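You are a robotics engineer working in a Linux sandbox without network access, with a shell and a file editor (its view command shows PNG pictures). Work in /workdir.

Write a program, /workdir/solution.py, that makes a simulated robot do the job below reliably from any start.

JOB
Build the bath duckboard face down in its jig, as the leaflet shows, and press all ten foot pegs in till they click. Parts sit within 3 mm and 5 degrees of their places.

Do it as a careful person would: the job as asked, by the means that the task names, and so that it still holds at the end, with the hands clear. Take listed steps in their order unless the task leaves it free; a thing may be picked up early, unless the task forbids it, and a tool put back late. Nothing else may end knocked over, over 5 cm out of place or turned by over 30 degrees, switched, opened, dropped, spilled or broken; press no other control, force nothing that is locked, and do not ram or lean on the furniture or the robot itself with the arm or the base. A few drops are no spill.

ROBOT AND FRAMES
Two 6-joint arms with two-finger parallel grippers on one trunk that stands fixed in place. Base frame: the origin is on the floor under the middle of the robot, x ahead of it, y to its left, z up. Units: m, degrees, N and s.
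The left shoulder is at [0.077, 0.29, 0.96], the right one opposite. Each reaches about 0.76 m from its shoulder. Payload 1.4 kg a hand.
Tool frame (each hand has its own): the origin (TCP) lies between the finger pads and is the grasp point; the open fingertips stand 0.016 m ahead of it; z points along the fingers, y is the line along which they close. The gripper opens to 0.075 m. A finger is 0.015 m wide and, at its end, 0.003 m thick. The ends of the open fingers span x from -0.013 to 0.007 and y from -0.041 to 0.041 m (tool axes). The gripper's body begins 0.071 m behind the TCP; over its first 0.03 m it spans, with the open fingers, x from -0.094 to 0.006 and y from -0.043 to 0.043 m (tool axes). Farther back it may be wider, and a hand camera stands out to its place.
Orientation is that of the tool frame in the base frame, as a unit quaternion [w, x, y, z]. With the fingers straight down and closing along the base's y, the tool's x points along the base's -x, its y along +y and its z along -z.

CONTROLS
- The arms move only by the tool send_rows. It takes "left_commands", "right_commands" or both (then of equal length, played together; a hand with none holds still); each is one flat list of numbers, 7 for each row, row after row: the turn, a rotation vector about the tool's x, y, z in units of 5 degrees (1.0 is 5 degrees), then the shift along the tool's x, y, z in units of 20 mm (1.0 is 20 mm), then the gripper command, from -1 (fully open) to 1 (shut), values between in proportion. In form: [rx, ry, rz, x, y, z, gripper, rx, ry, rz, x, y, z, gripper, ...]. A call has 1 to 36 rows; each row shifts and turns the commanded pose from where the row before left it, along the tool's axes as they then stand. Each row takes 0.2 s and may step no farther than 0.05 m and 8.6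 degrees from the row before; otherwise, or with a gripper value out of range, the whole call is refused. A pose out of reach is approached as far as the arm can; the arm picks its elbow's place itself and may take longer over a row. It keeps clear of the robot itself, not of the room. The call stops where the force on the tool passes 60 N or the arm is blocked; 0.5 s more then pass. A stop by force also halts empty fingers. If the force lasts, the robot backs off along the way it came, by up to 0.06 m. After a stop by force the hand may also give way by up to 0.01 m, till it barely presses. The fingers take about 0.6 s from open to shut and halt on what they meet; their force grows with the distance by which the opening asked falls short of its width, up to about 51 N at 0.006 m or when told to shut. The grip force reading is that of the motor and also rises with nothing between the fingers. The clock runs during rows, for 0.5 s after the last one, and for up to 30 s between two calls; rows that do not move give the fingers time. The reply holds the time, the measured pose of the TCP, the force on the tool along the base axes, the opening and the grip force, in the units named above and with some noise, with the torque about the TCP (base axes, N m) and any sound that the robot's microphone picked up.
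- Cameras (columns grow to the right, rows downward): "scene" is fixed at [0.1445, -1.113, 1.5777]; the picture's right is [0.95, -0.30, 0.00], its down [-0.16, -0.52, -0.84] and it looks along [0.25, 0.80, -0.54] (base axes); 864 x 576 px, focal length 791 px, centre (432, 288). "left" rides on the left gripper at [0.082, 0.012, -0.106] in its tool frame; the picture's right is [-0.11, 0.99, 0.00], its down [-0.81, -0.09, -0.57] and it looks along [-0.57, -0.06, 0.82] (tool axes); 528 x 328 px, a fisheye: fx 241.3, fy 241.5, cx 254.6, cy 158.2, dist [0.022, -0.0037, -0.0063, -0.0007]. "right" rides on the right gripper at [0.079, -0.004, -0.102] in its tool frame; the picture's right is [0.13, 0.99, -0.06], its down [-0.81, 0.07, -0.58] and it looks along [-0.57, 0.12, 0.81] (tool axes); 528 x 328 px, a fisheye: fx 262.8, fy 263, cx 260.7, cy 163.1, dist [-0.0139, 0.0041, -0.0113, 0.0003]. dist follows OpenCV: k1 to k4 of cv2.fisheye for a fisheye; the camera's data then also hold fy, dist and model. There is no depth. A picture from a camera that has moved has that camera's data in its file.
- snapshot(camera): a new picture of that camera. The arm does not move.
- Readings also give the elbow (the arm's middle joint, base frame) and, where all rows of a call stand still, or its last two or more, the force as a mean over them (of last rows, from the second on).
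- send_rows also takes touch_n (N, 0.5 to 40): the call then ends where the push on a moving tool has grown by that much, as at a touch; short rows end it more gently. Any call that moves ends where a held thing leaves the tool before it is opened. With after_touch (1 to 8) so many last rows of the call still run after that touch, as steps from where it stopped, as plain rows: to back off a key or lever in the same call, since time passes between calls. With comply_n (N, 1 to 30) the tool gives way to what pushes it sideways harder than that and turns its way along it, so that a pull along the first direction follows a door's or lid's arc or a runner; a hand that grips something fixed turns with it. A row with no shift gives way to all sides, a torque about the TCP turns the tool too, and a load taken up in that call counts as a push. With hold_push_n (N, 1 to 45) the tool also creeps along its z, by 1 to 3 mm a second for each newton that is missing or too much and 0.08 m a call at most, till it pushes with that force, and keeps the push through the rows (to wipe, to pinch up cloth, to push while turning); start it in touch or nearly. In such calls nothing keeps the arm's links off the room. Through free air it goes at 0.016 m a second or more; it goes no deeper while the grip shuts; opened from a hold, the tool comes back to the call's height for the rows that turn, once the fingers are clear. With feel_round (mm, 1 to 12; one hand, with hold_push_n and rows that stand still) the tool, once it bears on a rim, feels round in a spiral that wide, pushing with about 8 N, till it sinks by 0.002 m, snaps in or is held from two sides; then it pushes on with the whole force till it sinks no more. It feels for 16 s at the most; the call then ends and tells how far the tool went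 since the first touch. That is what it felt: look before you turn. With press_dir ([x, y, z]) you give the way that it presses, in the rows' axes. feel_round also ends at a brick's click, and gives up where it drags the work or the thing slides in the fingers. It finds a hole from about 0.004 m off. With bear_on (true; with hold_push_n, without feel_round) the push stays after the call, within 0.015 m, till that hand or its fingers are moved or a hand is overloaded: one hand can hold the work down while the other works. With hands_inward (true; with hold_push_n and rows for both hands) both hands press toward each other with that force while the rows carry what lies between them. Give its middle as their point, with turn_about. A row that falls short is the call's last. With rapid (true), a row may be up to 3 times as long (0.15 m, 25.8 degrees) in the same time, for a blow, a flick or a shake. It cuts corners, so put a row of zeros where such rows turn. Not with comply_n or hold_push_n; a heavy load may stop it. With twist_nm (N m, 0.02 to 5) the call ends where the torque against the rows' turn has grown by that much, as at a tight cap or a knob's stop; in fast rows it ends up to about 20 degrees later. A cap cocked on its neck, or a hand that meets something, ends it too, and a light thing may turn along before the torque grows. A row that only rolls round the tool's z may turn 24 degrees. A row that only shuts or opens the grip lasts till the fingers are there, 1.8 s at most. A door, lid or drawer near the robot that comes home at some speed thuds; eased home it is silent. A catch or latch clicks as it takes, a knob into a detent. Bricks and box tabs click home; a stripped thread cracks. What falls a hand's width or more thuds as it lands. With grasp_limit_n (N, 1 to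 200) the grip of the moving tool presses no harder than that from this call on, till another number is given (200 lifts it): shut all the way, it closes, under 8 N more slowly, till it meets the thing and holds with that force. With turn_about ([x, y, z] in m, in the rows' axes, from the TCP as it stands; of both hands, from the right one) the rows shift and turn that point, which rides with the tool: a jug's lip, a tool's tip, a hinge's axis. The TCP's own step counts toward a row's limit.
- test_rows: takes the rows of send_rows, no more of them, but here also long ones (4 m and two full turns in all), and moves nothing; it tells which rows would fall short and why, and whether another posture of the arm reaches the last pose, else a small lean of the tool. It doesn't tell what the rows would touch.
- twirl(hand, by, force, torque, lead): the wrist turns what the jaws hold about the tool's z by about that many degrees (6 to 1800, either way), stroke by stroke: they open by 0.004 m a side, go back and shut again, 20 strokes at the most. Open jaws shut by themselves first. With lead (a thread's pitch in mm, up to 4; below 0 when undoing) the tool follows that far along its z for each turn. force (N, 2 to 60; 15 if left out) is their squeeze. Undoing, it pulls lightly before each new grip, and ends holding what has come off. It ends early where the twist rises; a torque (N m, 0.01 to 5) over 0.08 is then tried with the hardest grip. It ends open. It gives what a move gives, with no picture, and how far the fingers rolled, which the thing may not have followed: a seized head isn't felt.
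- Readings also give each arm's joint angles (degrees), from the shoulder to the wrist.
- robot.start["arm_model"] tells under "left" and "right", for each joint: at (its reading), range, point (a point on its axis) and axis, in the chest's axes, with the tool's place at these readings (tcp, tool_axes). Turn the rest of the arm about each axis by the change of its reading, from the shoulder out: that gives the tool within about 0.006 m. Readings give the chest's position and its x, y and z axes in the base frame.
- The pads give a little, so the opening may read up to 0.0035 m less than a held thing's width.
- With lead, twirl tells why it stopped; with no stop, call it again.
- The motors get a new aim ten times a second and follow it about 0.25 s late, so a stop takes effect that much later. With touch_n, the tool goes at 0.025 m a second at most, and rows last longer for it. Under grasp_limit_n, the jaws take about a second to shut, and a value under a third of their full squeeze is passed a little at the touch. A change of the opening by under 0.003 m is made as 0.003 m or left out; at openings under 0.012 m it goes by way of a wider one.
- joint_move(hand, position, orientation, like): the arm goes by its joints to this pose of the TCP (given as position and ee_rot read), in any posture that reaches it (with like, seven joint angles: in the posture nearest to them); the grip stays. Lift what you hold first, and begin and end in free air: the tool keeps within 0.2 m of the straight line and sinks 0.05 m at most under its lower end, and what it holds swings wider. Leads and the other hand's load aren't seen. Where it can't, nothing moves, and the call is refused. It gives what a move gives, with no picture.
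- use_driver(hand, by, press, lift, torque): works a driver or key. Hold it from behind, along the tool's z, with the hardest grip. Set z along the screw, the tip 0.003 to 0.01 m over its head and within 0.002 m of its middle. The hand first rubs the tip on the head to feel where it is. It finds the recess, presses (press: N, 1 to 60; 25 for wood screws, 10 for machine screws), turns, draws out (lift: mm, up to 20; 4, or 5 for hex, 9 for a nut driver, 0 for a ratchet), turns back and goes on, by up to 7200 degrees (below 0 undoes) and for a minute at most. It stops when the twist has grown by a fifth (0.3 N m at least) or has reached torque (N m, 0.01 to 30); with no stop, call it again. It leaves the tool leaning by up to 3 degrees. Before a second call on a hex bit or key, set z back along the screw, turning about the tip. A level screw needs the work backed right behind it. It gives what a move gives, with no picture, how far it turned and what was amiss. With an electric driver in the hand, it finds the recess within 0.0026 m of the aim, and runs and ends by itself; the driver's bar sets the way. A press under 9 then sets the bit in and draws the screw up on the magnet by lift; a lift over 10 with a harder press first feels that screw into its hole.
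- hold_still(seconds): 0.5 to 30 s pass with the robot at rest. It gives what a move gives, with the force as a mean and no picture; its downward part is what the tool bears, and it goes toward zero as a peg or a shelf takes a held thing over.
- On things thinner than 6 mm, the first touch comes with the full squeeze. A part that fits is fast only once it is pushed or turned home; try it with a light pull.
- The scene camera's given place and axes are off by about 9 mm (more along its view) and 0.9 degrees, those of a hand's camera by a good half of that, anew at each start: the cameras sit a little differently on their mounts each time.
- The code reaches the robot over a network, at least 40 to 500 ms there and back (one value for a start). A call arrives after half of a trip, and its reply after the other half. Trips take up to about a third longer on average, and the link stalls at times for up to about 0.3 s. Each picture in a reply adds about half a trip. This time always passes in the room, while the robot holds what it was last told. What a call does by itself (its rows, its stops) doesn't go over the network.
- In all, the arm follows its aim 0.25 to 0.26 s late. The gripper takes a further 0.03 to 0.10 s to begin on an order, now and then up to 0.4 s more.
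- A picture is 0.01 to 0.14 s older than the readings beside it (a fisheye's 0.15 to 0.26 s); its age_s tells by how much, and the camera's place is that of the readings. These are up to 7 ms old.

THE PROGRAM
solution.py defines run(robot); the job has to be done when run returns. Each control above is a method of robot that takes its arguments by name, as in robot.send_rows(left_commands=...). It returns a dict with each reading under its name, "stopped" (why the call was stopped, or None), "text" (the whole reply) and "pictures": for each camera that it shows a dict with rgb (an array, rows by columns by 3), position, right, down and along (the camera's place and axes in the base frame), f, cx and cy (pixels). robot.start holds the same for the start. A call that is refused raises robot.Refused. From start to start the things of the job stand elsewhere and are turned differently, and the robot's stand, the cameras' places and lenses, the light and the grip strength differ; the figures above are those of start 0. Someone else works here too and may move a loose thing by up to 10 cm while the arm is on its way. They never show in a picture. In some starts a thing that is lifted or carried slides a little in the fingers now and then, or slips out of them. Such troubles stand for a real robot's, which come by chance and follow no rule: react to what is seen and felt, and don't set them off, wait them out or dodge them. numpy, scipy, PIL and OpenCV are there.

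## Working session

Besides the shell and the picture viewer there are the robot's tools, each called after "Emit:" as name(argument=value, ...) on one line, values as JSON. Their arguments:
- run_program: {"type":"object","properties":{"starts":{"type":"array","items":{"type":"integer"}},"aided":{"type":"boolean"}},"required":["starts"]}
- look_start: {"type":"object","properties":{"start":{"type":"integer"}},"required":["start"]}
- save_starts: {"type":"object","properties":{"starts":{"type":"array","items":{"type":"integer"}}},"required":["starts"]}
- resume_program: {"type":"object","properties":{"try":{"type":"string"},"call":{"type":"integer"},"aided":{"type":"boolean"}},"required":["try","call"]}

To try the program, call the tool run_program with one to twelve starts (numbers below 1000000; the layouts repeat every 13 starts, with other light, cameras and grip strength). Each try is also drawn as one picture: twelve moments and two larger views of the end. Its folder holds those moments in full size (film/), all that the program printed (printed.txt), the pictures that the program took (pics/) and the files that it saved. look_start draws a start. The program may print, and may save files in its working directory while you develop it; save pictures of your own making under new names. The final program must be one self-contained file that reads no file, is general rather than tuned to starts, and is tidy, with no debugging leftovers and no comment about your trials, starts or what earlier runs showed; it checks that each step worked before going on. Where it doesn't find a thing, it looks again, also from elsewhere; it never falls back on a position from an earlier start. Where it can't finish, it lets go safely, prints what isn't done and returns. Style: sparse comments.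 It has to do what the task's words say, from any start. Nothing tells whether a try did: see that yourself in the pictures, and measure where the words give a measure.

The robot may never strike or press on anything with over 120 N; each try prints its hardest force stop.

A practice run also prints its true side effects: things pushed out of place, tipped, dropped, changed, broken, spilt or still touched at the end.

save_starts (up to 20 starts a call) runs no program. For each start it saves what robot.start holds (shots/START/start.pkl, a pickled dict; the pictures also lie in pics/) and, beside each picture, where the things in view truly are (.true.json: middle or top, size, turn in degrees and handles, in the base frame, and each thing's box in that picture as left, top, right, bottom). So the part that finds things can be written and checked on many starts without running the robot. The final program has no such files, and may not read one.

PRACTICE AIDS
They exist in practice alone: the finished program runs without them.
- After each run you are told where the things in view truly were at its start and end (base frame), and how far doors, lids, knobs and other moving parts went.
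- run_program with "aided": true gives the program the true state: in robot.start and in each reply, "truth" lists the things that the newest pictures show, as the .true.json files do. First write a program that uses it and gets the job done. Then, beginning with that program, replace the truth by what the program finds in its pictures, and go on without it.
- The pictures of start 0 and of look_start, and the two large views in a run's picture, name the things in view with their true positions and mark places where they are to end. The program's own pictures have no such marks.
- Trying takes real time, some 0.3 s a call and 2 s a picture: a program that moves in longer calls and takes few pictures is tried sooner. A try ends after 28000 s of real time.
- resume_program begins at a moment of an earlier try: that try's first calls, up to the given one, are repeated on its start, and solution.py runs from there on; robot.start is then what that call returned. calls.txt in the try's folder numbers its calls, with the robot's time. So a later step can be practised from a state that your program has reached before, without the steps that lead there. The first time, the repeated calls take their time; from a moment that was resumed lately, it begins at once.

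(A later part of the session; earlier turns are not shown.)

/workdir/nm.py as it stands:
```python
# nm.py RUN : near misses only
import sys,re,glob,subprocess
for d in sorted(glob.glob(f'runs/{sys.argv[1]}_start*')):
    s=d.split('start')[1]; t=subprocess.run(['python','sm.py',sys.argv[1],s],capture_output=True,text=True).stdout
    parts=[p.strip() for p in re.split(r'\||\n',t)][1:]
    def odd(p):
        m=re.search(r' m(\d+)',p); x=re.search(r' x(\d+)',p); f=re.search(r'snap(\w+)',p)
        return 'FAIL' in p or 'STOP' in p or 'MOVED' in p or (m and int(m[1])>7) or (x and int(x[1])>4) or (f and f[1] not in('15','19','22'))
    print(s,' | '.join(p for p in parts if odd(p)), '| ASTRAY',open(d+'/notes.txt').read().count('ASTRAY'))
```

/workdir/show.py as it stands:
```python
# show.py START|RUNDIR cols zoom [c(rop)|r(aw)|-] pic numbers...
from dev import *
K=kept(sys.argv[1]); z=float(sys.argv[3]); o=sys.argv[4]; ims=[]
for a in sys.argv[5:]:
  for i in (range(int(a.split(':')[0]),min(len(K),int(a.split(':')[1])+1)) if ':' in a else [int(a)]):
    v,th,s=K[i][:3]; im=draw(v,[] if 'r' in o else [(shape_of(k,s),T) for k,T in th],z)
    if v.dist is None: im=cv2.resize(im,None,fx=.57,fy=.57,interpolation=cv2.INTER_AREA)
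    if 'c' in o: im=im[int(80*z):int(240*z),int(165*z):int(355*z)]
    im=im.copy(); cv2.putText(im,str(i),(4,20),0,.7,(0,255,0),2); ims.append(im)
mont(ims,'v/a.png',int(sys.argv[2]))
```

Emit:
run_program(starts=[179,182,183,184,185,186,187,192])

```text
start 179: the program ran to its end; ended at 1362 s after 438 calls; force stops 0; side effects: none; picture: runs/054_start179/film.png
truly, at the start (base frame, m): duckboard jig middle [0.533, 0.249, 0.759], turned -67.0 degrees; cypress slat middle [0.48, 0.435, 0.751], turned -173.0 degrees; cypress slat middle [0.427, 0.476, 0.751], turned -167.0 degrees; cypress slat middle [0.484, 0.553, 0.751], turned -174.0 degrees; cypress slat middle [0.468, 0.599, 0.751], turned -173.0 degrees; cypress slat middle [0.45, 0.657, 0.751], turned -175.0 degrees; notched batten middle [0.362, 0.176, 0.748], turned -176.0 degrees; notched batten middle [0.535, 0.029, 0.753], turned 96.0 degrees; foot peg middle [0.443, -0.036, 0.764], turned 64.0 degrees; foot peg middle [0.449, -0.081, 0.764], turned -83.0 degrees; foot peg middle [0.454, -0.127, 0.764], turned -8.0 degrees; foot peg middle [0.487, -0.031, 0.764], turned -81.0 degrees; foot peg middle [0.493, -0.076, 0.764], turned 70.0 degrees; foot peg middle [0.487, -0.143, 0.764], turned 41.0 degrees; foot peg middle [0.615, -0.055, 0.752], turned 63.0 degrees; foot peg middle [0.542, -0.142, 0.752], turned 175.0 degrees
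truly, at the end (base frame, m): duckboard jig middle [0.532, 0.249, 0.759], turned -67.0 degrees; cypress slat middle [0.532, 0.249, 0.761], turned 113.0 degrees; cypress slat middle [0.607, 0.28, 0.761], turned -67.0 degrees; cypress slat middle [0.494, 0.233, 0.761], turned 113.0 degrees; cypress slat middle [0.569, 0.265, 0.761], turned 113.0 degrees; cypress slat middle [0.457, 0.217, 0.761], turned 113.0 degrees; notched batten middle [0.507, 0.307, 0.772], turned -67.0 degrees; notched batten middle [0.556, 0.191, 0.772], turned 113.0 degrees; foot peg middle [0.432, 0.275, 0.775], turned 97.0 degrees; foot peg middle [0.47, 0.291, 0.775], turned -34.0 degrees; foot peg middle [0.631, 0.222, 0.775], turned 26.0 degrees; foot peg middle [0.508, 0.307, 0.775], turned -40.0 degrees; foot peg middle [0.545, 0.323, 0.775], turned 106.0 degrees; foot peg middle [0.583, 0.338, 0.776], turned 99.0 degrees; foot peg middle [0.593, 0.207, 0.775], turned 91.0 degrees; foot peg middle [0.519, 0.175, 0.776], turned 168.0 degrees
The duckboard is built, and all ten pegs have clicked.

start 182: the program ran to its end; ended at 1416 s after 472 calls; force stops 0; side effects: none; picture: runs/054_start182/film.png
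truly, at the start (base frame, m): duckboard jig middle [0.567, 0.061, 0.767], turned -85.0 degrees; cypress slat middle [0.37, 0.131, 0.751], turned -92.0 degrees; cypress slat middle [0.555, 0.273, 0.759], turned 180.0 degrees; cypress slat middle [0.533, 0.326, 0.759], turned 177.0 degrees; cypress slat middle [0.528, 0.405, 0.759], turned -180.0 degrees; cypress slat middle [0.534, 0.454, 0.759], turned -178.0 degrees; notched batten middle [0.54, -0.126, 0.761], turned 86.0 degrees; notched batten middle [0.46, -0.178, 0.761], turned -88.0 degrees; foot peg middle [0.464, -0.247, 0.772], turned -90.0 degrees; foot peg middle [0.466, -0.292, 0.772], turned 45.0 degrees; foot peg middle [0.467, -0.338, 0.772], turned -88.0 degrees; foot peg middle [0.509, -0.245, 0.772], turned 10.0 degrees; foot peg middle [0.51, -0.291, 0.772], turned -132.0 degrees; foot peg middle [0.512, -0.336, 0.772], turned 178.0 degrees; foot peg middle [0.664, -0.231, 0.76], turned 125.0 degrees; foot peg middle [0.629, -0.313, 0.76], turned -102.0 degrees
truly, at the end (base frame, m): duckboard jig middle [0.566, 0.06, 0.767], turned -85.0 degrees; cypress slat middle [0.647, 0.068, 0.769], turned 95.0 degrees; cypress slat middle [0.606, 0.064, 0.769], turned 95.0 degrees; cypress slat middle [0.566, 0.06, 0.769], turned 95.0 degrees; cypress slat middle [0.525, 0.056, 0.769], turned 95.0 degrees; cypress slat middle [0.484, 0.052, 0.769], turned 95.0 degrees; notched batten middle [0.572, -0.003, 0.78], turned 95.0 degrees; notched batten middle [0.56, 0.123, 0.78], turned 95.0 degrees; foot peg middle [0.612, 0.001, 0.784], turned -76.0 degrees; foot peg middle [0.49, -0.01, 0.783], turned 69.0 degrees; foot peg middle [0.572, -0.003, 0.784], turned -58.0 degrees; foot peg middle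 [0.531, -0.007, 0.784], turned 30.0 degrees; foot peg middle [0.479, 0.115, 0.784], turned -98.0 degrees; foot peg middle [0.519, 0.119, 0.784], turned -144.0 degrees; foot peg middle [0.6, 0.127, 0.783], turned 175.0 degrees; foot peg middle [0.653, 0.005, 0.783], turned -147.0 degrees
The duckboard is built, and all ten pegs have clicked.

start 183: the program ran to its end; ended at 1298 s after 440 calls; force stops 0; side effects: none; picture: runs/054_start183/film.png
truly, at the start (base frame, m): duckboard jig middle [0.559, -0.022, 0.755], turned 5.0 degrees; cypress slat middle [0.572, 0.154, 0.747], turned 175.0 degrees; cypress slat middle [0.56, 0.217, 0.747], turned -178.0 degrees; cypress slat middle [0.57, 0.28, 0.747], turned 1.0 degrees; cypress slat middle [0.571, 0.349, 0.747], turned 177.0 degrees; cypress slat middle [0.574, 0.393, 0.747], turned 178.0 degrees; notched batten middle [0.549, -0.164, 0.749], turned 93.0 degrees; notched batten middle [0.556, -0.234, 0.749], turned 96.0 degrees; foot peg middle [0.458, -0.279, 0.76], turned 37.0 degrees; foot peg middle [0.457, -0.323, 0.76], turned -92.0 degrees; foot peg middle [0.455, -0.367, 0.76], turned -35.0 degrees; foot peg middle [0.502, -0.28, 0.76], turned 60.0 degrees; foot peg middle [0.5, -0.324, 0.76], turned -176.0 degrees; foot peg middle [0.499, -0.368, 0.76], turned 89.0 degrees; foot peg middle [0.628, -0.397, 0.749], turned -9.0 degrees; foot peg middle [0.613, -0.321, 0.749], turned -91.0 degrees
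truly, at the end (base frame, m): duckboard jig middle [0.559, -0.022, 0.755], turned 5.0 degrees; cypress slat middle [0.551, 0.057, 0.757], turned -175.0 degrees; cypress slat middle [0.566, -0.1, 0.757], turned 5.0 degrees; cypress slat middle [0.562, -0.061, 0.757], turned 5.0 degrees; cypress slat middle [0.555, 0.017, 0.757], turned -175.0 degrees; cypress slat middle [0.559, -0.022, 0.757], turned -175.0 degrees; notched batten middle [0.62, -0.016, 0.768], turned -175.0 degrees; notched batten middle [0.498, -0.028, 0.768], turned -175.0 degrees; foot peg middle [0.498, -0.027, 0.771], turned 71.0 degrees; foot peg middle [0.501, -0.067, 0.771], turned -63.0 degrees; foot peg middle [0.623, -0.055, 0.771], turned -2.0 degrees; foot peg middle [0.494, 0.011, 0.771], turned 89.0 degrees; foot peg middle [0.49, 0.051, 0.771], turned -136.0 degrees; foot peg middle [0.505, -0.106, 0.771], turned 124.0 degrees; foot peg middle [0.62, -0.016, 0.771], turned 146.0 degrees; foot peg middle [0.612, 0.063, 0.771], turned 99.0 degrees
The duckboard is built, and all ten pegs have clicked.

start 184: the program ran to its end; ended at 1547 s after 530 calls; force stops 0; side effects: none; picture: runs/054_start184/film.png
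truly, at the start (base frame, m): duckboard jig middle [0.552, -0.106, 0.76], turned -98.0 degrees; cypress slat middle [0.556, 0.065, 0.752], turned 166.0 degrees; cypress slat middle [0.572, 0.126, 0.752], turned 164.0 degrees; cypress slat middle [0.6, 0.182, 0.752], turned -15.0 degrees; cypress slat middle [0.618, 0.235, 0.752], turned 167.0 degrees; cypress slat middle [0.623, 0.284, 0.752], turned 166.0 degrees; notched batten middle [0.409, -0.242, 0.754], turned -118.0 degrees; notched batten middle [0.464, -0.326, 0.754], turned 76.0 degrees; foot peg middle [0.362, -0.361, 0.764], turned 61.0 degrees; foot peg middle [0.351, -0.404, 0.764], turned -104.0 degrees; foot peg middle [0.32, -0.444, 0.764], turned 119.0 degrees; foot peg middle [0.405, -0.371, 0.764], turned 71.0 degrees; foot peg middle [0.394, -0.415, 0.764], turned -19.0 degrees; foot peg middle [0.383, -0.459, 0.764], turned 108.0 degrees; foot peg middle [0.435, -0.513, 0.753], turned -73.0 degrees; foot peg middle [0.41, -0.543, 0.746], turned -137.0 degrees
truly, at the end (base frame, m): duckboard jig middle [0.549, -0.103, 0.76], turned -97.0 degrees; cypress slat middle [0.629, -0.113, 0.761], turned -97.0 degrees; cypress slat middle [0.589, -0.108, 0.761], turned 83.0 degrees; cypress slat middle [0.549, -0.103, 0.761], turned -97.0 degrees; cypress slat middle [0.509, -0.098, 0.761], turned 83.0 degrees; cypress slat middle [0.469, -0.093, 0.761], turned 83.0 degrees; notched batten middle [0.541, -0.165, 0.773], turned -97.0 degrees; notched batten middle [0.556, -0.041, 0.773], turned 83.0 degrees; foot peg middle [0.501, -0.16, 0.776], turned 92.0 degrees; foot peg middle [0.461, -0.155, 0.776], turned -64.0 degrees; foot peg middle [0.517, -0.036, 0.776], turned -179.0 degrees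; foot peg middle [0.477, -0.031, 0.776], turned 118.0 degrees; foot peg middle [0.541, -0.165, 0.776], turned 22.0 degrees; foot peg middle [0.581, -0.17, 0.776], turned 153.0 degrees; foot peg middle [0.596, -0.047, 0.776], turned 162.0 degrees; foot peg middle [0.621, -0.175, 0.776], turned -176.0 degrees
The duckboard is built, and all ten pegs have clicked.

start 185: the program ran to its end; ended at 1315 s after 402 calls; force stops 0; side effects: none; picture: runs/054_start185/film.png
truly, at the start (base frame, m): duckboard jig middle [0.531, 0.046, 0.76], turned -89.0 degrees; cypress slat middle [0.541, 0.241, 0.752], turned 178.0 degrees; cypress slat middle [0.541, 0.295, 0.752], turned 175.0 degrees; cypress slat middle [0.554, 0.354, 0.752], turned 175.0 degrees; cypress slat middle [0.543, 0.417, 0.752], turned -7.0 degrees; cypress slat middle [0.551, 0.47, 0.752], turned 172.0 degrees; notched batten middle [0.514, -0.129, 0.754], turned 93.0 degrees; notched batten middle [0.483, -0.18, 0.754], turned -89.0 degrees; foot peg middle [0.398, -0.23, 0.764], turned 77.0 degrees; foot peg middle [0.394, -0.277, 0.764], turned -137.0 degrees; foot peg middle [0.391, -0.323, 0.764], turned -61.0 degrees; foot peg middle [0.444, -0.234, 0.764], turned -13.0 degrees; foot peg middle [0.44, -0.28, 0.764], turned -65.0 degrees; foot peg middle [0.436, -0.327, 0.764], turned -20.0 degrees; foot peg middle [0.585, -0.232, 0.753], turned 87.0 degrees; foot peg middle [0.505, -0.367, 0.753], turned -154.0 degrees
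truly, at the end (base frame, m): duckboard jig middle [0.531, 0.045, 0.76], turned -89.0 degrees; cypress slat middle [0.447, 0.044, 0.761], turned 91.0 degrees; cypress slat middle [0.573, 0.046, 0.761], turned 91.0 degrees; cypress slat middle [0.489, 0.045, 0.761], turned 91.0 degrees; cypress slat middle [0.614, 0.047, 0.761], turned -89.0 degrees; cypress slat middle [0.531, 0.046, 0.761], turned 91.0 degrees; notched batten middle [0.53, 0.11, 0.773], turned 91.0 degrees; notched batten middle [0.532, -0.019, 0.773], turned -89.0 degrees; foot peg middle [0.615, -0.018, 0.776], turned 95.0 degrees; foot peg middle [0.49, -0.02, 0.777], turned -112.0 degrees; foot peg middle [0.448, -0.02, 0.777], turned -19.0 degrees; foot peg middle [0.574, -0.018, 0.777], turned 7.0 degrees; foot peg middle [0.488, 0.109, 0.777], turned -15.0 degrees; foot peg middle [0.532, -0.019, 0.777], turned 16.0 degrees; foot peg middle [0.572, 0.111, 0.776], turned 170.0 degrees; foot peg middle [0.613, 0.112, 0.776], turned 128.0 degrees
The duckboard is built, and all ten pegs have clicked.

start 186: the program ran to its end; ended at 1583 s after 476 calls; force stops 0; side effects: none; picture: runs/054_start186/film.png
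truly, at the start (base frame, m): duckboard jig middle [0.484, 0.166, 0.763], turned -84.0 degrees; cypress slat middle [0.459, 0.333, 0.755], turned 179.0 degrees; cypress slat middle [0.472, 0.397, 0.755], turned 10.0 degrees; cypress slat middle [0.45, 0.446, 0.755], turned -172.0 degrees; cypress slat middle [0.441, 0.502, 0.755], turned -178.0 degrees; cypress slat middle [0.404, 0.556, 0.755], turned 3.0 degrees; notched batten middle [0.498, 0.001, 0.757], turned 96.0 degrees; notched batten middle [0.516, -0.045, 0.757], turned 97.0 degrees; foot peg middle [0.44, -0.121, 0.767], turned 165.0 degrees; foot peg middle [0.446, -0.164, 0.767], turned -111.0 degrees; foot peg middle [0.459, -0.227, 0.767], turned 173.0 degrees; foot peg middle [0.469, -0.085, 0.756], turned 54.0 degrees; foot peg middle [0.489, -0.158, 0.767], turned 158.0 degrees; foot peg middle [0.495, -0.202, 0.767], turned 79.0 degrees; foot peg middle [0.652, -0.082, 0.756], turned 174.0 degrees; foot peg middle [0.652, -0.132, 0.756], turned 104.0 degrees
truly, at the end (base frame, m): duckboard jig middle [0.484, 0.167, 0.763], turned -84.0 degrees; cypress slat middle [0.445, 0.163, 0.764], turned 96.0 degrees; cypress slat middle [0.522, 0.171, 0.764], turned -84.0 degrees; cypress slat middle [0.562, 0.175, 0.764], turned 96.0 degrees; cypress slat middle [0.405, 0.158, 0.764], turned 96.0 degrees; cypress slat middle [0.483, 0.167, 0.764], turned -84.0 degrees; notched batten middle [0.49, 0.106, 0.775], turned 96.0 degrees; notched batten middle [0.477, 0.227, 0.775], turned 96.0 degrees; foot peg middle [0.438, 0.223, 0.778], turned -152.0 degrees; foot peg middle [0.399, 0.218, 0.778], turned -68.0 degrees; foot peg middle [0.412, 0.098, 0.778], turned 142.0 degrees; foot peg middle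 [0.477, 0.227, 0.78], turned -136.0 degrees; foot peg middle [0.49, 0.106, 0.779], turned -176.0 degrees; foot peg middle [0.451, 0.102, 0.779], turned 119.0 degrees; foot peg middle [0.529, 0.11, 0.778], turned -103.0 degrees; foot peg middle [0.516, 0.231, 0.778], turned 179.0 degrees
The duckboard is built, and all ten pegs have clicked.

start 187: the program ran to its end; ended at 1792 s after 561 calls; force stops 0; side effects: db foot9 on the floor; picture: runs/054_start187/film.png
truly, at the start (base frame, m): duckboard jig middle [0.504, 0.227, 0.757], turned -66.0 degrees; cypress slat middle [0.444, 0.397, 0.749], turned -171.0 degrees; cypress slat middle [0.423, 0.451, 0.749], turned -166.0 degrees; cypress slat middle [0.416, 0.497, 0.749], turned 16.0 degrees; cypress slat middle [0.389, 0.568, 0.749], turned -165.0 degrees; cypress slat middle [0.395, 0.618, 0.749], turned -164.0 degrees; notched batten middle [0.324, 0.06, 0.744], turned -174.0 degrees; notched batten middle [0.531, -0.008, 0.751], turned 102.0 degrees; foot peg middle [0.456, -0.063, 0.762], turned -76.0 degrees; foot peg middle [0.452, -0.127, 0.761], turned -54.0 degrees; foot peg middle [0.459, -0.158, 0.761], turned -19.0 degrees; foot peg middle [0.498, -0.052, 0.762], turned 39.0 degrees; foot peg middle [0.509, -0.095, 0.762], turned -16.0 degrees; foot peg middle [0.525, -0.158, 0.761], turned 144.0 degrees; foot peg middle [0.646, -0.032, 0.751], turned -106.0 degrees; foot peg middle [0.651, -0.105, 0.751], turned 157.0 degrees
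truly, at the end (base frame, m): duckboard jig middle [0.503, 0.226, 0.757], turned -66.0 degrees; cypress slat middle [0.539, 0.242, 0.759], turned 114.0 degrees; cypress slat middle [0.503, 0.226, 0.759], turned 114.0 degrees; cypress slat middle [0.575, 0.258, 0.759], turned -66.0 degrees; cypress slat middle [0.43, 0.194, 0.759], turned 114.0 degrees; cypress slat middle [0.467, 0.21, 0.759], turned 114.0 degrees; notched batten middle [0.527, 0.17, 0.77], turned -66.0 degrees; notched batten middle [0.478, 0.281, 0.77], turned 114.0 degrees; foot peg middle [0.564, 0.186, 0.773], turned -46.0 degrees; foot peg middle [0.514, 0.298, 0.773], turned -6.0 degrees; foot peg middle [0.491, 0.154, 0.774], turned 6.0 degrees; foot peg middle [0.478, 0.282, 0.773], turned 78.0 degrees; foot peg middle [0.55, 0.314, 0.774], turned 23.0 degrees; foot peg middle [0.455, 0.138, 0.774], turned 112.0 degrees; foot peg middle [0.442, 0.266, 0.773], turned -115.0 degrees; foot peg middle [0.527, 0.17, 0.773], turned -125.0 degrees
Not in place: 1 peg(s)

start 192: the program ran to its end; ended at 1360 s after 429 calls; force stops 0; side effects: none; picture: runs/054_start192/film.png
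truly, at the start (base frame, m): duckboard jig middle [0.533, 0.249, 0.759], turned -67.0 degrees; cypress slat middle [0.48, 0.435, 0.751], turned -173.0 degrees; cypress slat middle [0.427, 0.476, 0.751], turned -167.0 degrees; cypress slat middle [0.484, 0.553, 0.751], turned -174.0 degrees; cypress slat middle [0.468, 0.599, 0.751], turned -173.0 degrees; cypress slat middle [0.45, 0.657, 0.751], turned -175.0 degrees; notched batten middle [0.363, 0.176, 0.748], turned -176.0 degrees; notched batten middle [0.535, 0.029, 0.753], turned 96.0 degrees; foot peg middle [0.443, -0.036, 0.764], turned 64.0 degrees; foot peg middle [0.449, -0.081, 0.764], turned -83.0 degrees; foot peg middle [0.454, -0.127, 0.764], turned -8.0 degrees; foot peg middle [0.487, -0.031, 0.764], turned -81.0 degrees; foot peg middle [0.493, -0.076, 0.764], turned 70.0 degrees; foot peg middle [0.487, -0.143, 0.764], turned 41.0 degrees; foot peg middle [0.615, -0.055, 0.752], turned 58.0 degrees; foot peg middle [0.542, -0.142, 0.752], turned 176.0 degrees
truly, at the end (base frame, m): duckboard jig middle [0.531, 0.247, 0.759], turned -68.0 degrees; cypress slat middle [0.569, 0.262, 0.761], turned 112.0 degrees; cypress slat middle [0.606, 0.278, 0.761], turned -68.0 degrees; cypress slat middle [0.531, 0.247, 0.761], turned 112.0 degrees; cypress slat middle [0.493, 0.232, 0.761], turned 112.0 degrees; cypress slat middle [0.456, 0.216, 0.761], turned 112.0 degrees; notched batten middle [0.507, 0.305, 0.772], turned -68.0 degrees; notched batten middle [0.555, 0.188, 0.772], turned 112.0 degrees; foot peg middle [0.432, 0.274, 0.775], turned 97.0 degrees; foot peg middle [0.469, 0.29, 0.775], turned -35.0 degrees; foot peg middle [0.545, 0.321, 0.775], turned 40.0 degrees; foot peg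 middle [0.507, 0.305, 0.776], turned -42.0 degrees; foot peg middle [0.63, 0.22, 0.776], turned 109.0 degrees; foot peg middle [0.582, 0.336, 0.775], turned 95.0 degrees; foot peg middle [0.517, 0.173, 0.775], turned 145.0 degrees; foot peg middle [0.48, 0.158, 0.775], turned -169.0 degrees
The duckboard is built, and all ten pegs have clicked.
```

```bash
cd /workdir; python nm.py 054; python sm.py 054 187 | cut -c330-; grep -E 'found peg|HOP|FAILED|laid' runs/054_start187/notes.txt | cut -c1-130 | tail -42
```

```text
179 c388 p98 Ll t36 l-24 o46>lay-by w0 FAILED the fingers did not close on the peg 0.00 | ASTRAY 0
182 c141 b1r 1 STOP stopped in row 6 (right hand): the held thing left FAILED stopped in row 6 (right hand): the held thing left | c243 p77 Ur t35 l0 o32>2 w15 x1 snap24 z0.0 | c297 p85 Lr t-35 l0 o32>0 w14 x1 snap24 z0.1 | c353 p94 Ur t40 l0 o32>8 w15 x1 snap24 z-0.4 | c447 p107 Lr t-35 l0 o32>7 w14 x1 snap24 z-0.4 | ASTRAY 0
183  | ASTRAY 0
184 c317 p85 Ll t-35 l0 o32>0 w15 x5 snap15 z0.9 | c462 p113 Ll t-35 l0 o32>2 w15 x5 STOP stopped in row 13 (left hand): the arm was blocked snapNone z12.0 FAILED the peg is not in its hole 15.00 MOVED | ASTRAY 0
185  | ASTRAY 0
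186  | ASTRAY 0
187 c222 p73 Ul t30 l0 o32>3 w14 x1 snap24 z-0.4 | ASTRAY 4
192  | ASTRAY 0
 x1 snap22 z-0.2 | c263 p79 Ul t35 l0 o32>4 w14 x1 snap19 z1.1 | c283 p82 Ul t20 l0 o32>6 w14 x1 snap19 z-0.0 | c300 p85 Lr t35 l0 o32>lay-by w14 | c316 p87 Lr t-35 l0 o32>0 w14 x1 snap19 z0.1 | c333 p90 Lr t40 l0 o32>lay-by w16 | c347 p92 Lr t-35 l0 o32>7 w14 x1 snap19 z-1.0 | c364 p95 Lr t40 l-8 o32>lay-by w16 | c378 p97 Lr t-30 l0 o32>1 w14 x1 snap22 z-0.5 | c396 p100 Lr t20 l8 o20>lay-by w5
c161 t473 p58 found peg L [633.2 -73.6 747.6] [-0.99 -0.17 -0.02] 0.96 48
c161 t473 p58 found peg U [504.4 -96.1 771.8] [-0.01 -0.00 -1.00] 1.00 36
c161 t473 p58 found peg U [453.8 -159.4 771.8] [-0.00 -0.01 -1.00] 1.00 36
c161 t473 p58 found peg U [446.5 -128.8 771.8] [-0.00 -0.01 -1.00] 1.00 36
c161 t473 p58 found peg U [493.0 -53.4 771.9] [-0.01 0.01 -1.00] 1.00 24
c163 t478 p59 found peg U [450.9 -64.4 771.9] [0.00 0.00 -1.00] 1.00 21
c165 t484 p60 found peg U [520.1 -160.5 771.8] [-0.00 0.00 -1.00] 0.92 35
c165 t484 p60 found peg L [621.7 193.0 760.5] [0.56 -0.82 -0.06] 0.78 28
c165 t484 p60 found peg L [581.5 159.7 774.3] [0.28 -0.96 0.01] 0.75 24
c167 t490 p61 found peg L [642.1 -20.6 748.5] [-0.25 -0.97 -0.03] 1.00 55
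c169 t496 p62 found peg L [654.8 -107.6 751.0] [-0.92 0.39 0.02] 0.92 55
c171 t502 p63 found peg L [592.0 -144.9 750.2] [0.96 -0.29 -0.02] 0.84 47
c173 t507 p64 found peg L [631.8 -72.9 751.2] [-0.99 -0.15 -0.00] 0.87 52
c175 t514 p65 found peg U [451.1 -64.3 771.4] [-0.01 0.02 -1.00] 1.00 36
c182 t540 p67 HOP U [493.0 -53.4 776.9] left tilt 25.00 lean 0.00 open 32.00 2
c199 t591 p70 HOP U [520.1 -160.5 776.8] right tilt 30.00 lean 0.00 open 32.00 9
c222 t656 p73 HOP U [446.6 -128.8 776.8] left tilt 30.00 lean 0.00 open 32.00 3
c243 t722 p76 HOP U [453.8 -159.3 776.8] right tilt 40.00 lean 0.00 open 32.00 8
c263 t783 p79 HOP U [504.4 -96.1 776.8] left tilt 35.00 lean 0.00 open 32.00 4
c283 t846 p82 HOP U [451.1 -64.4 776.4] left tilt 20.00 lean 0.00 open 32.00 6
c300 t894 p85 HOP L [636.8 -72.1 751.2] right tilt 35.00 lean 0.00 open 32.00 lay-by
c311 t938 p86 laid [-3.0 -1.7 2.0] [286.9 -82.0 744.5] [0.26 -0.97 0.01]
c316 t949 p87 found peg L [283.8 -86.6 745.0] [0.39 -0.92 -0.11] 0.96 54
c316 t949 p87 HOP L [281.8 -82.0 745.5] right tilt -35.00 lean 0.00 open 32.00 0
c333 t1001 p90 HOP L [659.4 -109.6 750.9] right tilt 40.00 lean 0.00 open 32.00 lay-by
c342 t1035 p91 laid [-2.6 -1.2 1.6] [287.4 -81.5 744.2] [0.25 -0.97 -0.00]
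c347 t1046 p92 found peg L [285.4 -81.7 745.1] [0.16 -0.99 -0.05] 0.93 51
c347 t1046 p92 HOP L [284.6 -76.8 745.3] right tilt -35.00 lean 0.00 open 32.00 7
c364 t1098 p95 HOP L [643.4 -15.7 748.7] right tilt 39.53 lean -8.00 open 32.00 lay-by
c373 t1129 p96 laid [-2.8 -0.90 0.91] [287.2 -81.2 743.7] [0.26 -0.97 -0.00]
c378 t1140 p97 found peg L [287.1 -81.0 745.5] [0.48 -0.87 -0.05] 0.93 52
c378 t1140 p97 HOP L [284.7 -76.7 745.8] right tilt -30.00 lean 0.00 open 32.00 1
c396 t1195 p100 HOP L [587.2 -143.5 750.3] right tilt 19.80 lean 8.00 open 20.00 lay-by
c404 t1225 p101 laid [-0.46 0.06 -0.30] [289.5 80.3 742.4] [-0.00 1.00 -0.00]
c426 t1304 p108 found peg L [762.0 327.5 747.9] [-0.03 -1.00 0.04] 0.80 44
c438 t1350 p113 found peg L [611.6 190.0 774.5] [0.57 -0.82 -0.05] 0.63 26
c442 t1361 p115 found peg L [397.9 163.6 761.4] [-0.43 0.89 -0.14] 0.76 32
c448 t1382 p118 found peg L [755.3 288.4 747.9] [-0.03 -1.00 0.08] 0.80 44
c466 t1450 p125 found peg L [766.7 290.2 747.5] [-0.13 -0.99 0.08] 0.80 48
c509 t1598 p140 found peg L [755.9 286.7 748.0] [-0.01 -1.00 0.07] 0.82 45
c514 t1620 p142 found peg L [755.9 286.6 748.0] [-0.02 -1.00 0.07] 0.84 46
c529 t1674 p148 found peg L [767.2 288.4 747.8] [-0.12 -0.99 0.05] 0.82 46
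```

```bash
cd /workdir && grep -E '^c(39[6-9]|40[0-9]|41[0-2]) ' runs/054_start187/notes.txt | grep -v '  jig\|slack\|routes' | cut -c1-150; python show.py 054_start187 2 1.2 - 101 102; ls runs/054_start187/film; echo; grep -E '^c(47[0-9]|48[0-9]|49[0-9]|50[0-9]|51[0-9]) ' runs/054_start184/notes.txt | grep -v 'routes' | cut -c1-140 | head -60
```

```text
c396 t1195 p100 CHECKPOINT peg9
c396 t1195 p100 HOP L [587.2 -143.5 750.3] right tilt 19.80 lean 8.00 open 20.00 lay-by
c398 t1206 p101   refit peg 0.79 37 [0.35 -2.7 0.00 1.3 -0.56 -0.30]
c400 t1211 p101 at grasp [0.19 0.25 -0.07 1.8 -1.0 1.5] dz -2.18
c401 t1213 p101 closed 5.30
c401 t1213 p101 hold [14.8 0.00 7.9] -71.74
c402 t1215 p101 drawn [1.0 0.19 33.0]
c402 t1215 p101 put 0.02 tilt 18.26 lean 0.00 q [57.6 48.3 88.5 27.4 12.2 -28.4]
c404 t1225 p101 laid [-0.46 0.06 -0.30] [289.5 80.3 742.4] [-0.00 1.00 -0.00]
c411 t1248 p102   refit block 0.98 48 [-0.10 -0.05 -0.41 -0.89 -0.53 0.18]
00_0s.png
01_47s.png
02_135s.png
03_184s.png
04_300s.png
05_469s.png
06_733s.png
07_964s.png
08_1189s.png
09_1325s.png
10_1557s.png
11_1792s.png

c471 t1394 p114   jig left 0.77 30 [0.03 -0.19 0.03 0.98 0.05 -0.52] 0.61
c471 t1394 p115   refit peg 0.74 28 [-0.11 0.05 0.00 0.06 0.10 0.34]
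c471 t1394 p115   refit batten 0.97 35 [0.03 0.02 -0.06 -0.39 -0.34 0.33]
c471 t1394 p115 hold [6.0 0.09 13.4] 61.66
c471 t1394 p115 put 0.00 tilt 61.66 lean 0.00 q [-34.7 50.5 97.5 -31.0 1.5 -5.1]
c473 t1398 p115   jig left 0.82 33 [-0.15 -0.19 -0.05 -0.43 0.34 -0.26] 1.91
c473 t1398 p116   refit peg 0.68 27 [0.14 0.67 -0.00 -0.01 0.05 -0.13]
c473 t1398 p116   refit peg 0.68 27 [0.27 1.0 -0.00 -0.15 -0.05 -0.14]
c473 t1398 p116   refit batten 0.95 42 [0.01 -0.02 0.01 0.11 0.16 0.23]
c473 t1398 p116 hold [6.1 0.15 13.4] 62.33
c474 t1400 p116 try [0.00 0.00] [1.0 0.00] above [-0.86 2.0 7.9] landed [1.2 2.1 -3.1]
c475 t1402 p116 deeper [0.03 4.5 -5.6]
c478 t1407 p116 try [0.00 0.00] [1.5 0.95] above [0.31 0.65 8.6] landed [1.1 -0.82 -2.8]
c479 t1409 p116 deeper [-0.29 -0.77 -5.5]
c482 t1415 p116 try [-1.0 0.00] [2.0 0.59] above [-1.7 -0.10 6.6] landed [-0.62 -0.36 -3.0]
c483 t1417 p116 deeper [-1.9 0.51 -5.5]
c486 t1423 p116 try [2.0 0.00] [2.2 0.42] above [0.46 0.87 9.0] landed [0.99 1.6 -3.0]
c487 t1424 p116 deeper [0.06 3.1 -5.6]
c490 t1429 p116   jig left 0.69 40 [-0.12 -0.19 -0.07 0.18 -0.31 -0.50] 1.51
c490 t1429 p117   refit peg 0.60 24 [0.08 0.27 -0.00 0.02 0.06 -0.07]
c490 t1429 p117   refit peg 0.93 39 [-0.17 -18.6 -0.00 -0.30 -0.12 0.30]
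c490 t1429 p117   refit batten 0.76 32 [0.00 -0.01 0.00 0.20 0.03 0.06]
c490 t1429 p117 hold [5.0 0.01 14.3] 43.73
c491 t1431 p117 try [-2.5 0.00] [1.8 1.1] above [4.8 -0.39 8.7] landed [-0.90 0.70 -3.1]
c492 t1433 p117 deeper [-2.0 2.4 -8.7]
c493 t1436 p117 push 15 [-11.7 -0.30 4.7] [-2.9 0.32 17.8]  0
c494 t1440 p117 push 19 [-14.4 1.2 0.88] [-2.4 -0.20 20.0]  0
c495 t1443 p117 push 22 [-13.9 1.3 1.3] [-6.4 -0.90 20.6]  0
c496 t1446 p117 push 24 [-14.3 0.71 1.5] [-4.1 -0.61 19.6]  0
c497 t1450 p117 push 24 [-14.9 0.97 0.76] [-3.6 0.08 19.1]  0
c498 t1453 p117 SAID stopped in row 13 (left hand): the arm was blocked; the commanded pose is now the measured one
c498 t1453 p117 STOP stopped in row 13 (left hand): the arm was blocked; the commanded pose is now the measured one
c498 t1453 p117 eased [-8.7 10.2 12.0]
c499 t1453 p117   jig left 0.37 43 [0.15 -0.60 -0.45 2.6 1.7 -3.4] 16.16
c499 t1453 p117   slack left 0.52 60 [-0.17 -0.26 -0.91 3.1 2.2 -1.8] 2.85
c499 t1453 p117   jig left 0.46 107 [-0.17 -0.60 -0.49 2.7 1.6 -2.8] 21.79
c499 t1453 p117   slack left 0.54 126 [-0.45 0.04 -0.82 2.8 2.1 -1.7] 5.92
c499 t1453 p118   refit peg 0.84 27 [0.44 -0.65 0.00 0.87 0.10 -0.20]
c499 t1453 p118 FAILED the peg is not in its hole 15.00
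c500 t1455 p118 put 2.89 tilt -41.19 lean -5.00 q [-26.3 71.9 65.1 78.5 -29.1 -17.4]
c503 t1466 p118 laid [-0.06 -0.31 11.4] [289.7 79.7 755.6] [-1.00 -0.02 -0.08]
c508 t1476 p118   jig left 0.80 12 [0.31 -0.10 -0.07 0.02 2.3 -2.4] 2.56
c508 t1476 p118   slack left 0.94 17 [0.08 -0.06 0.66 1.7 2.8 -1.6] 0.78
c508 t1476 p118   jig left 0.80 12 [0.31 -0.10 -0.07 0.02 2.3 -2.4] 2.56
c508 t1476 p118   slack left 0.94 17 [0.08 -0.06 0.66 1.7 2.8 -1.6] 0.78
c508 t1476 p119   refit block 0.92 11 [0.01 -0.02 -0.20 -0.82 0.44 -0.08]
c508 t1476 p119 found peg L [289.2 72.1 744.0] [-0.97 0.09 -0.23] 0.95 52
c508 t1476 p119 MOVED
c511 t1488 p119   jig scene 0.60 138 [-0.05 0.07 0.24 1.3 0.58 -0.01] 8.36
c511 t1488 p120 HOP L [294.0 71.7 745.2] left tilt -25.00 lean 0.00 open 32.00 2
c515 t1507 p120   jig left 0.69 27 [-0.06 0.02 0.13 0.54 -0.79 0.28] 0.37
c515 t1507 p120   slack left 0.72 28 [0.01 -0.03 0.90 1.2 -0.78 -0.59] 0.38
c515 t1507 p120   jig left 0.72 34 [-0.04 0.00 0.16 0.70 -0.81 0.11] 0.47
c515 t1507 p121   refit peg 0.93 56 [-0.21 -0.36 -0.00 0.23 -1.1 -0.21]
c517 t1513 p121 at grasp [0.14 -0.34 0.12 -1.0 -1.1 -1.2] dz 0.65
c518 t1514 p121 closed 15.00
c518 t1514 p121 hold [6.9 0.00 13.4] 52.13
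c519 t1517 p121 drawn [1.7 -1.2 35.4]
c519 t1517 p121 put 0.00 tilt 52.13 lean 0.00 q [-34.3 51.0 87.1 -11.7 0.54 -5.8]
```

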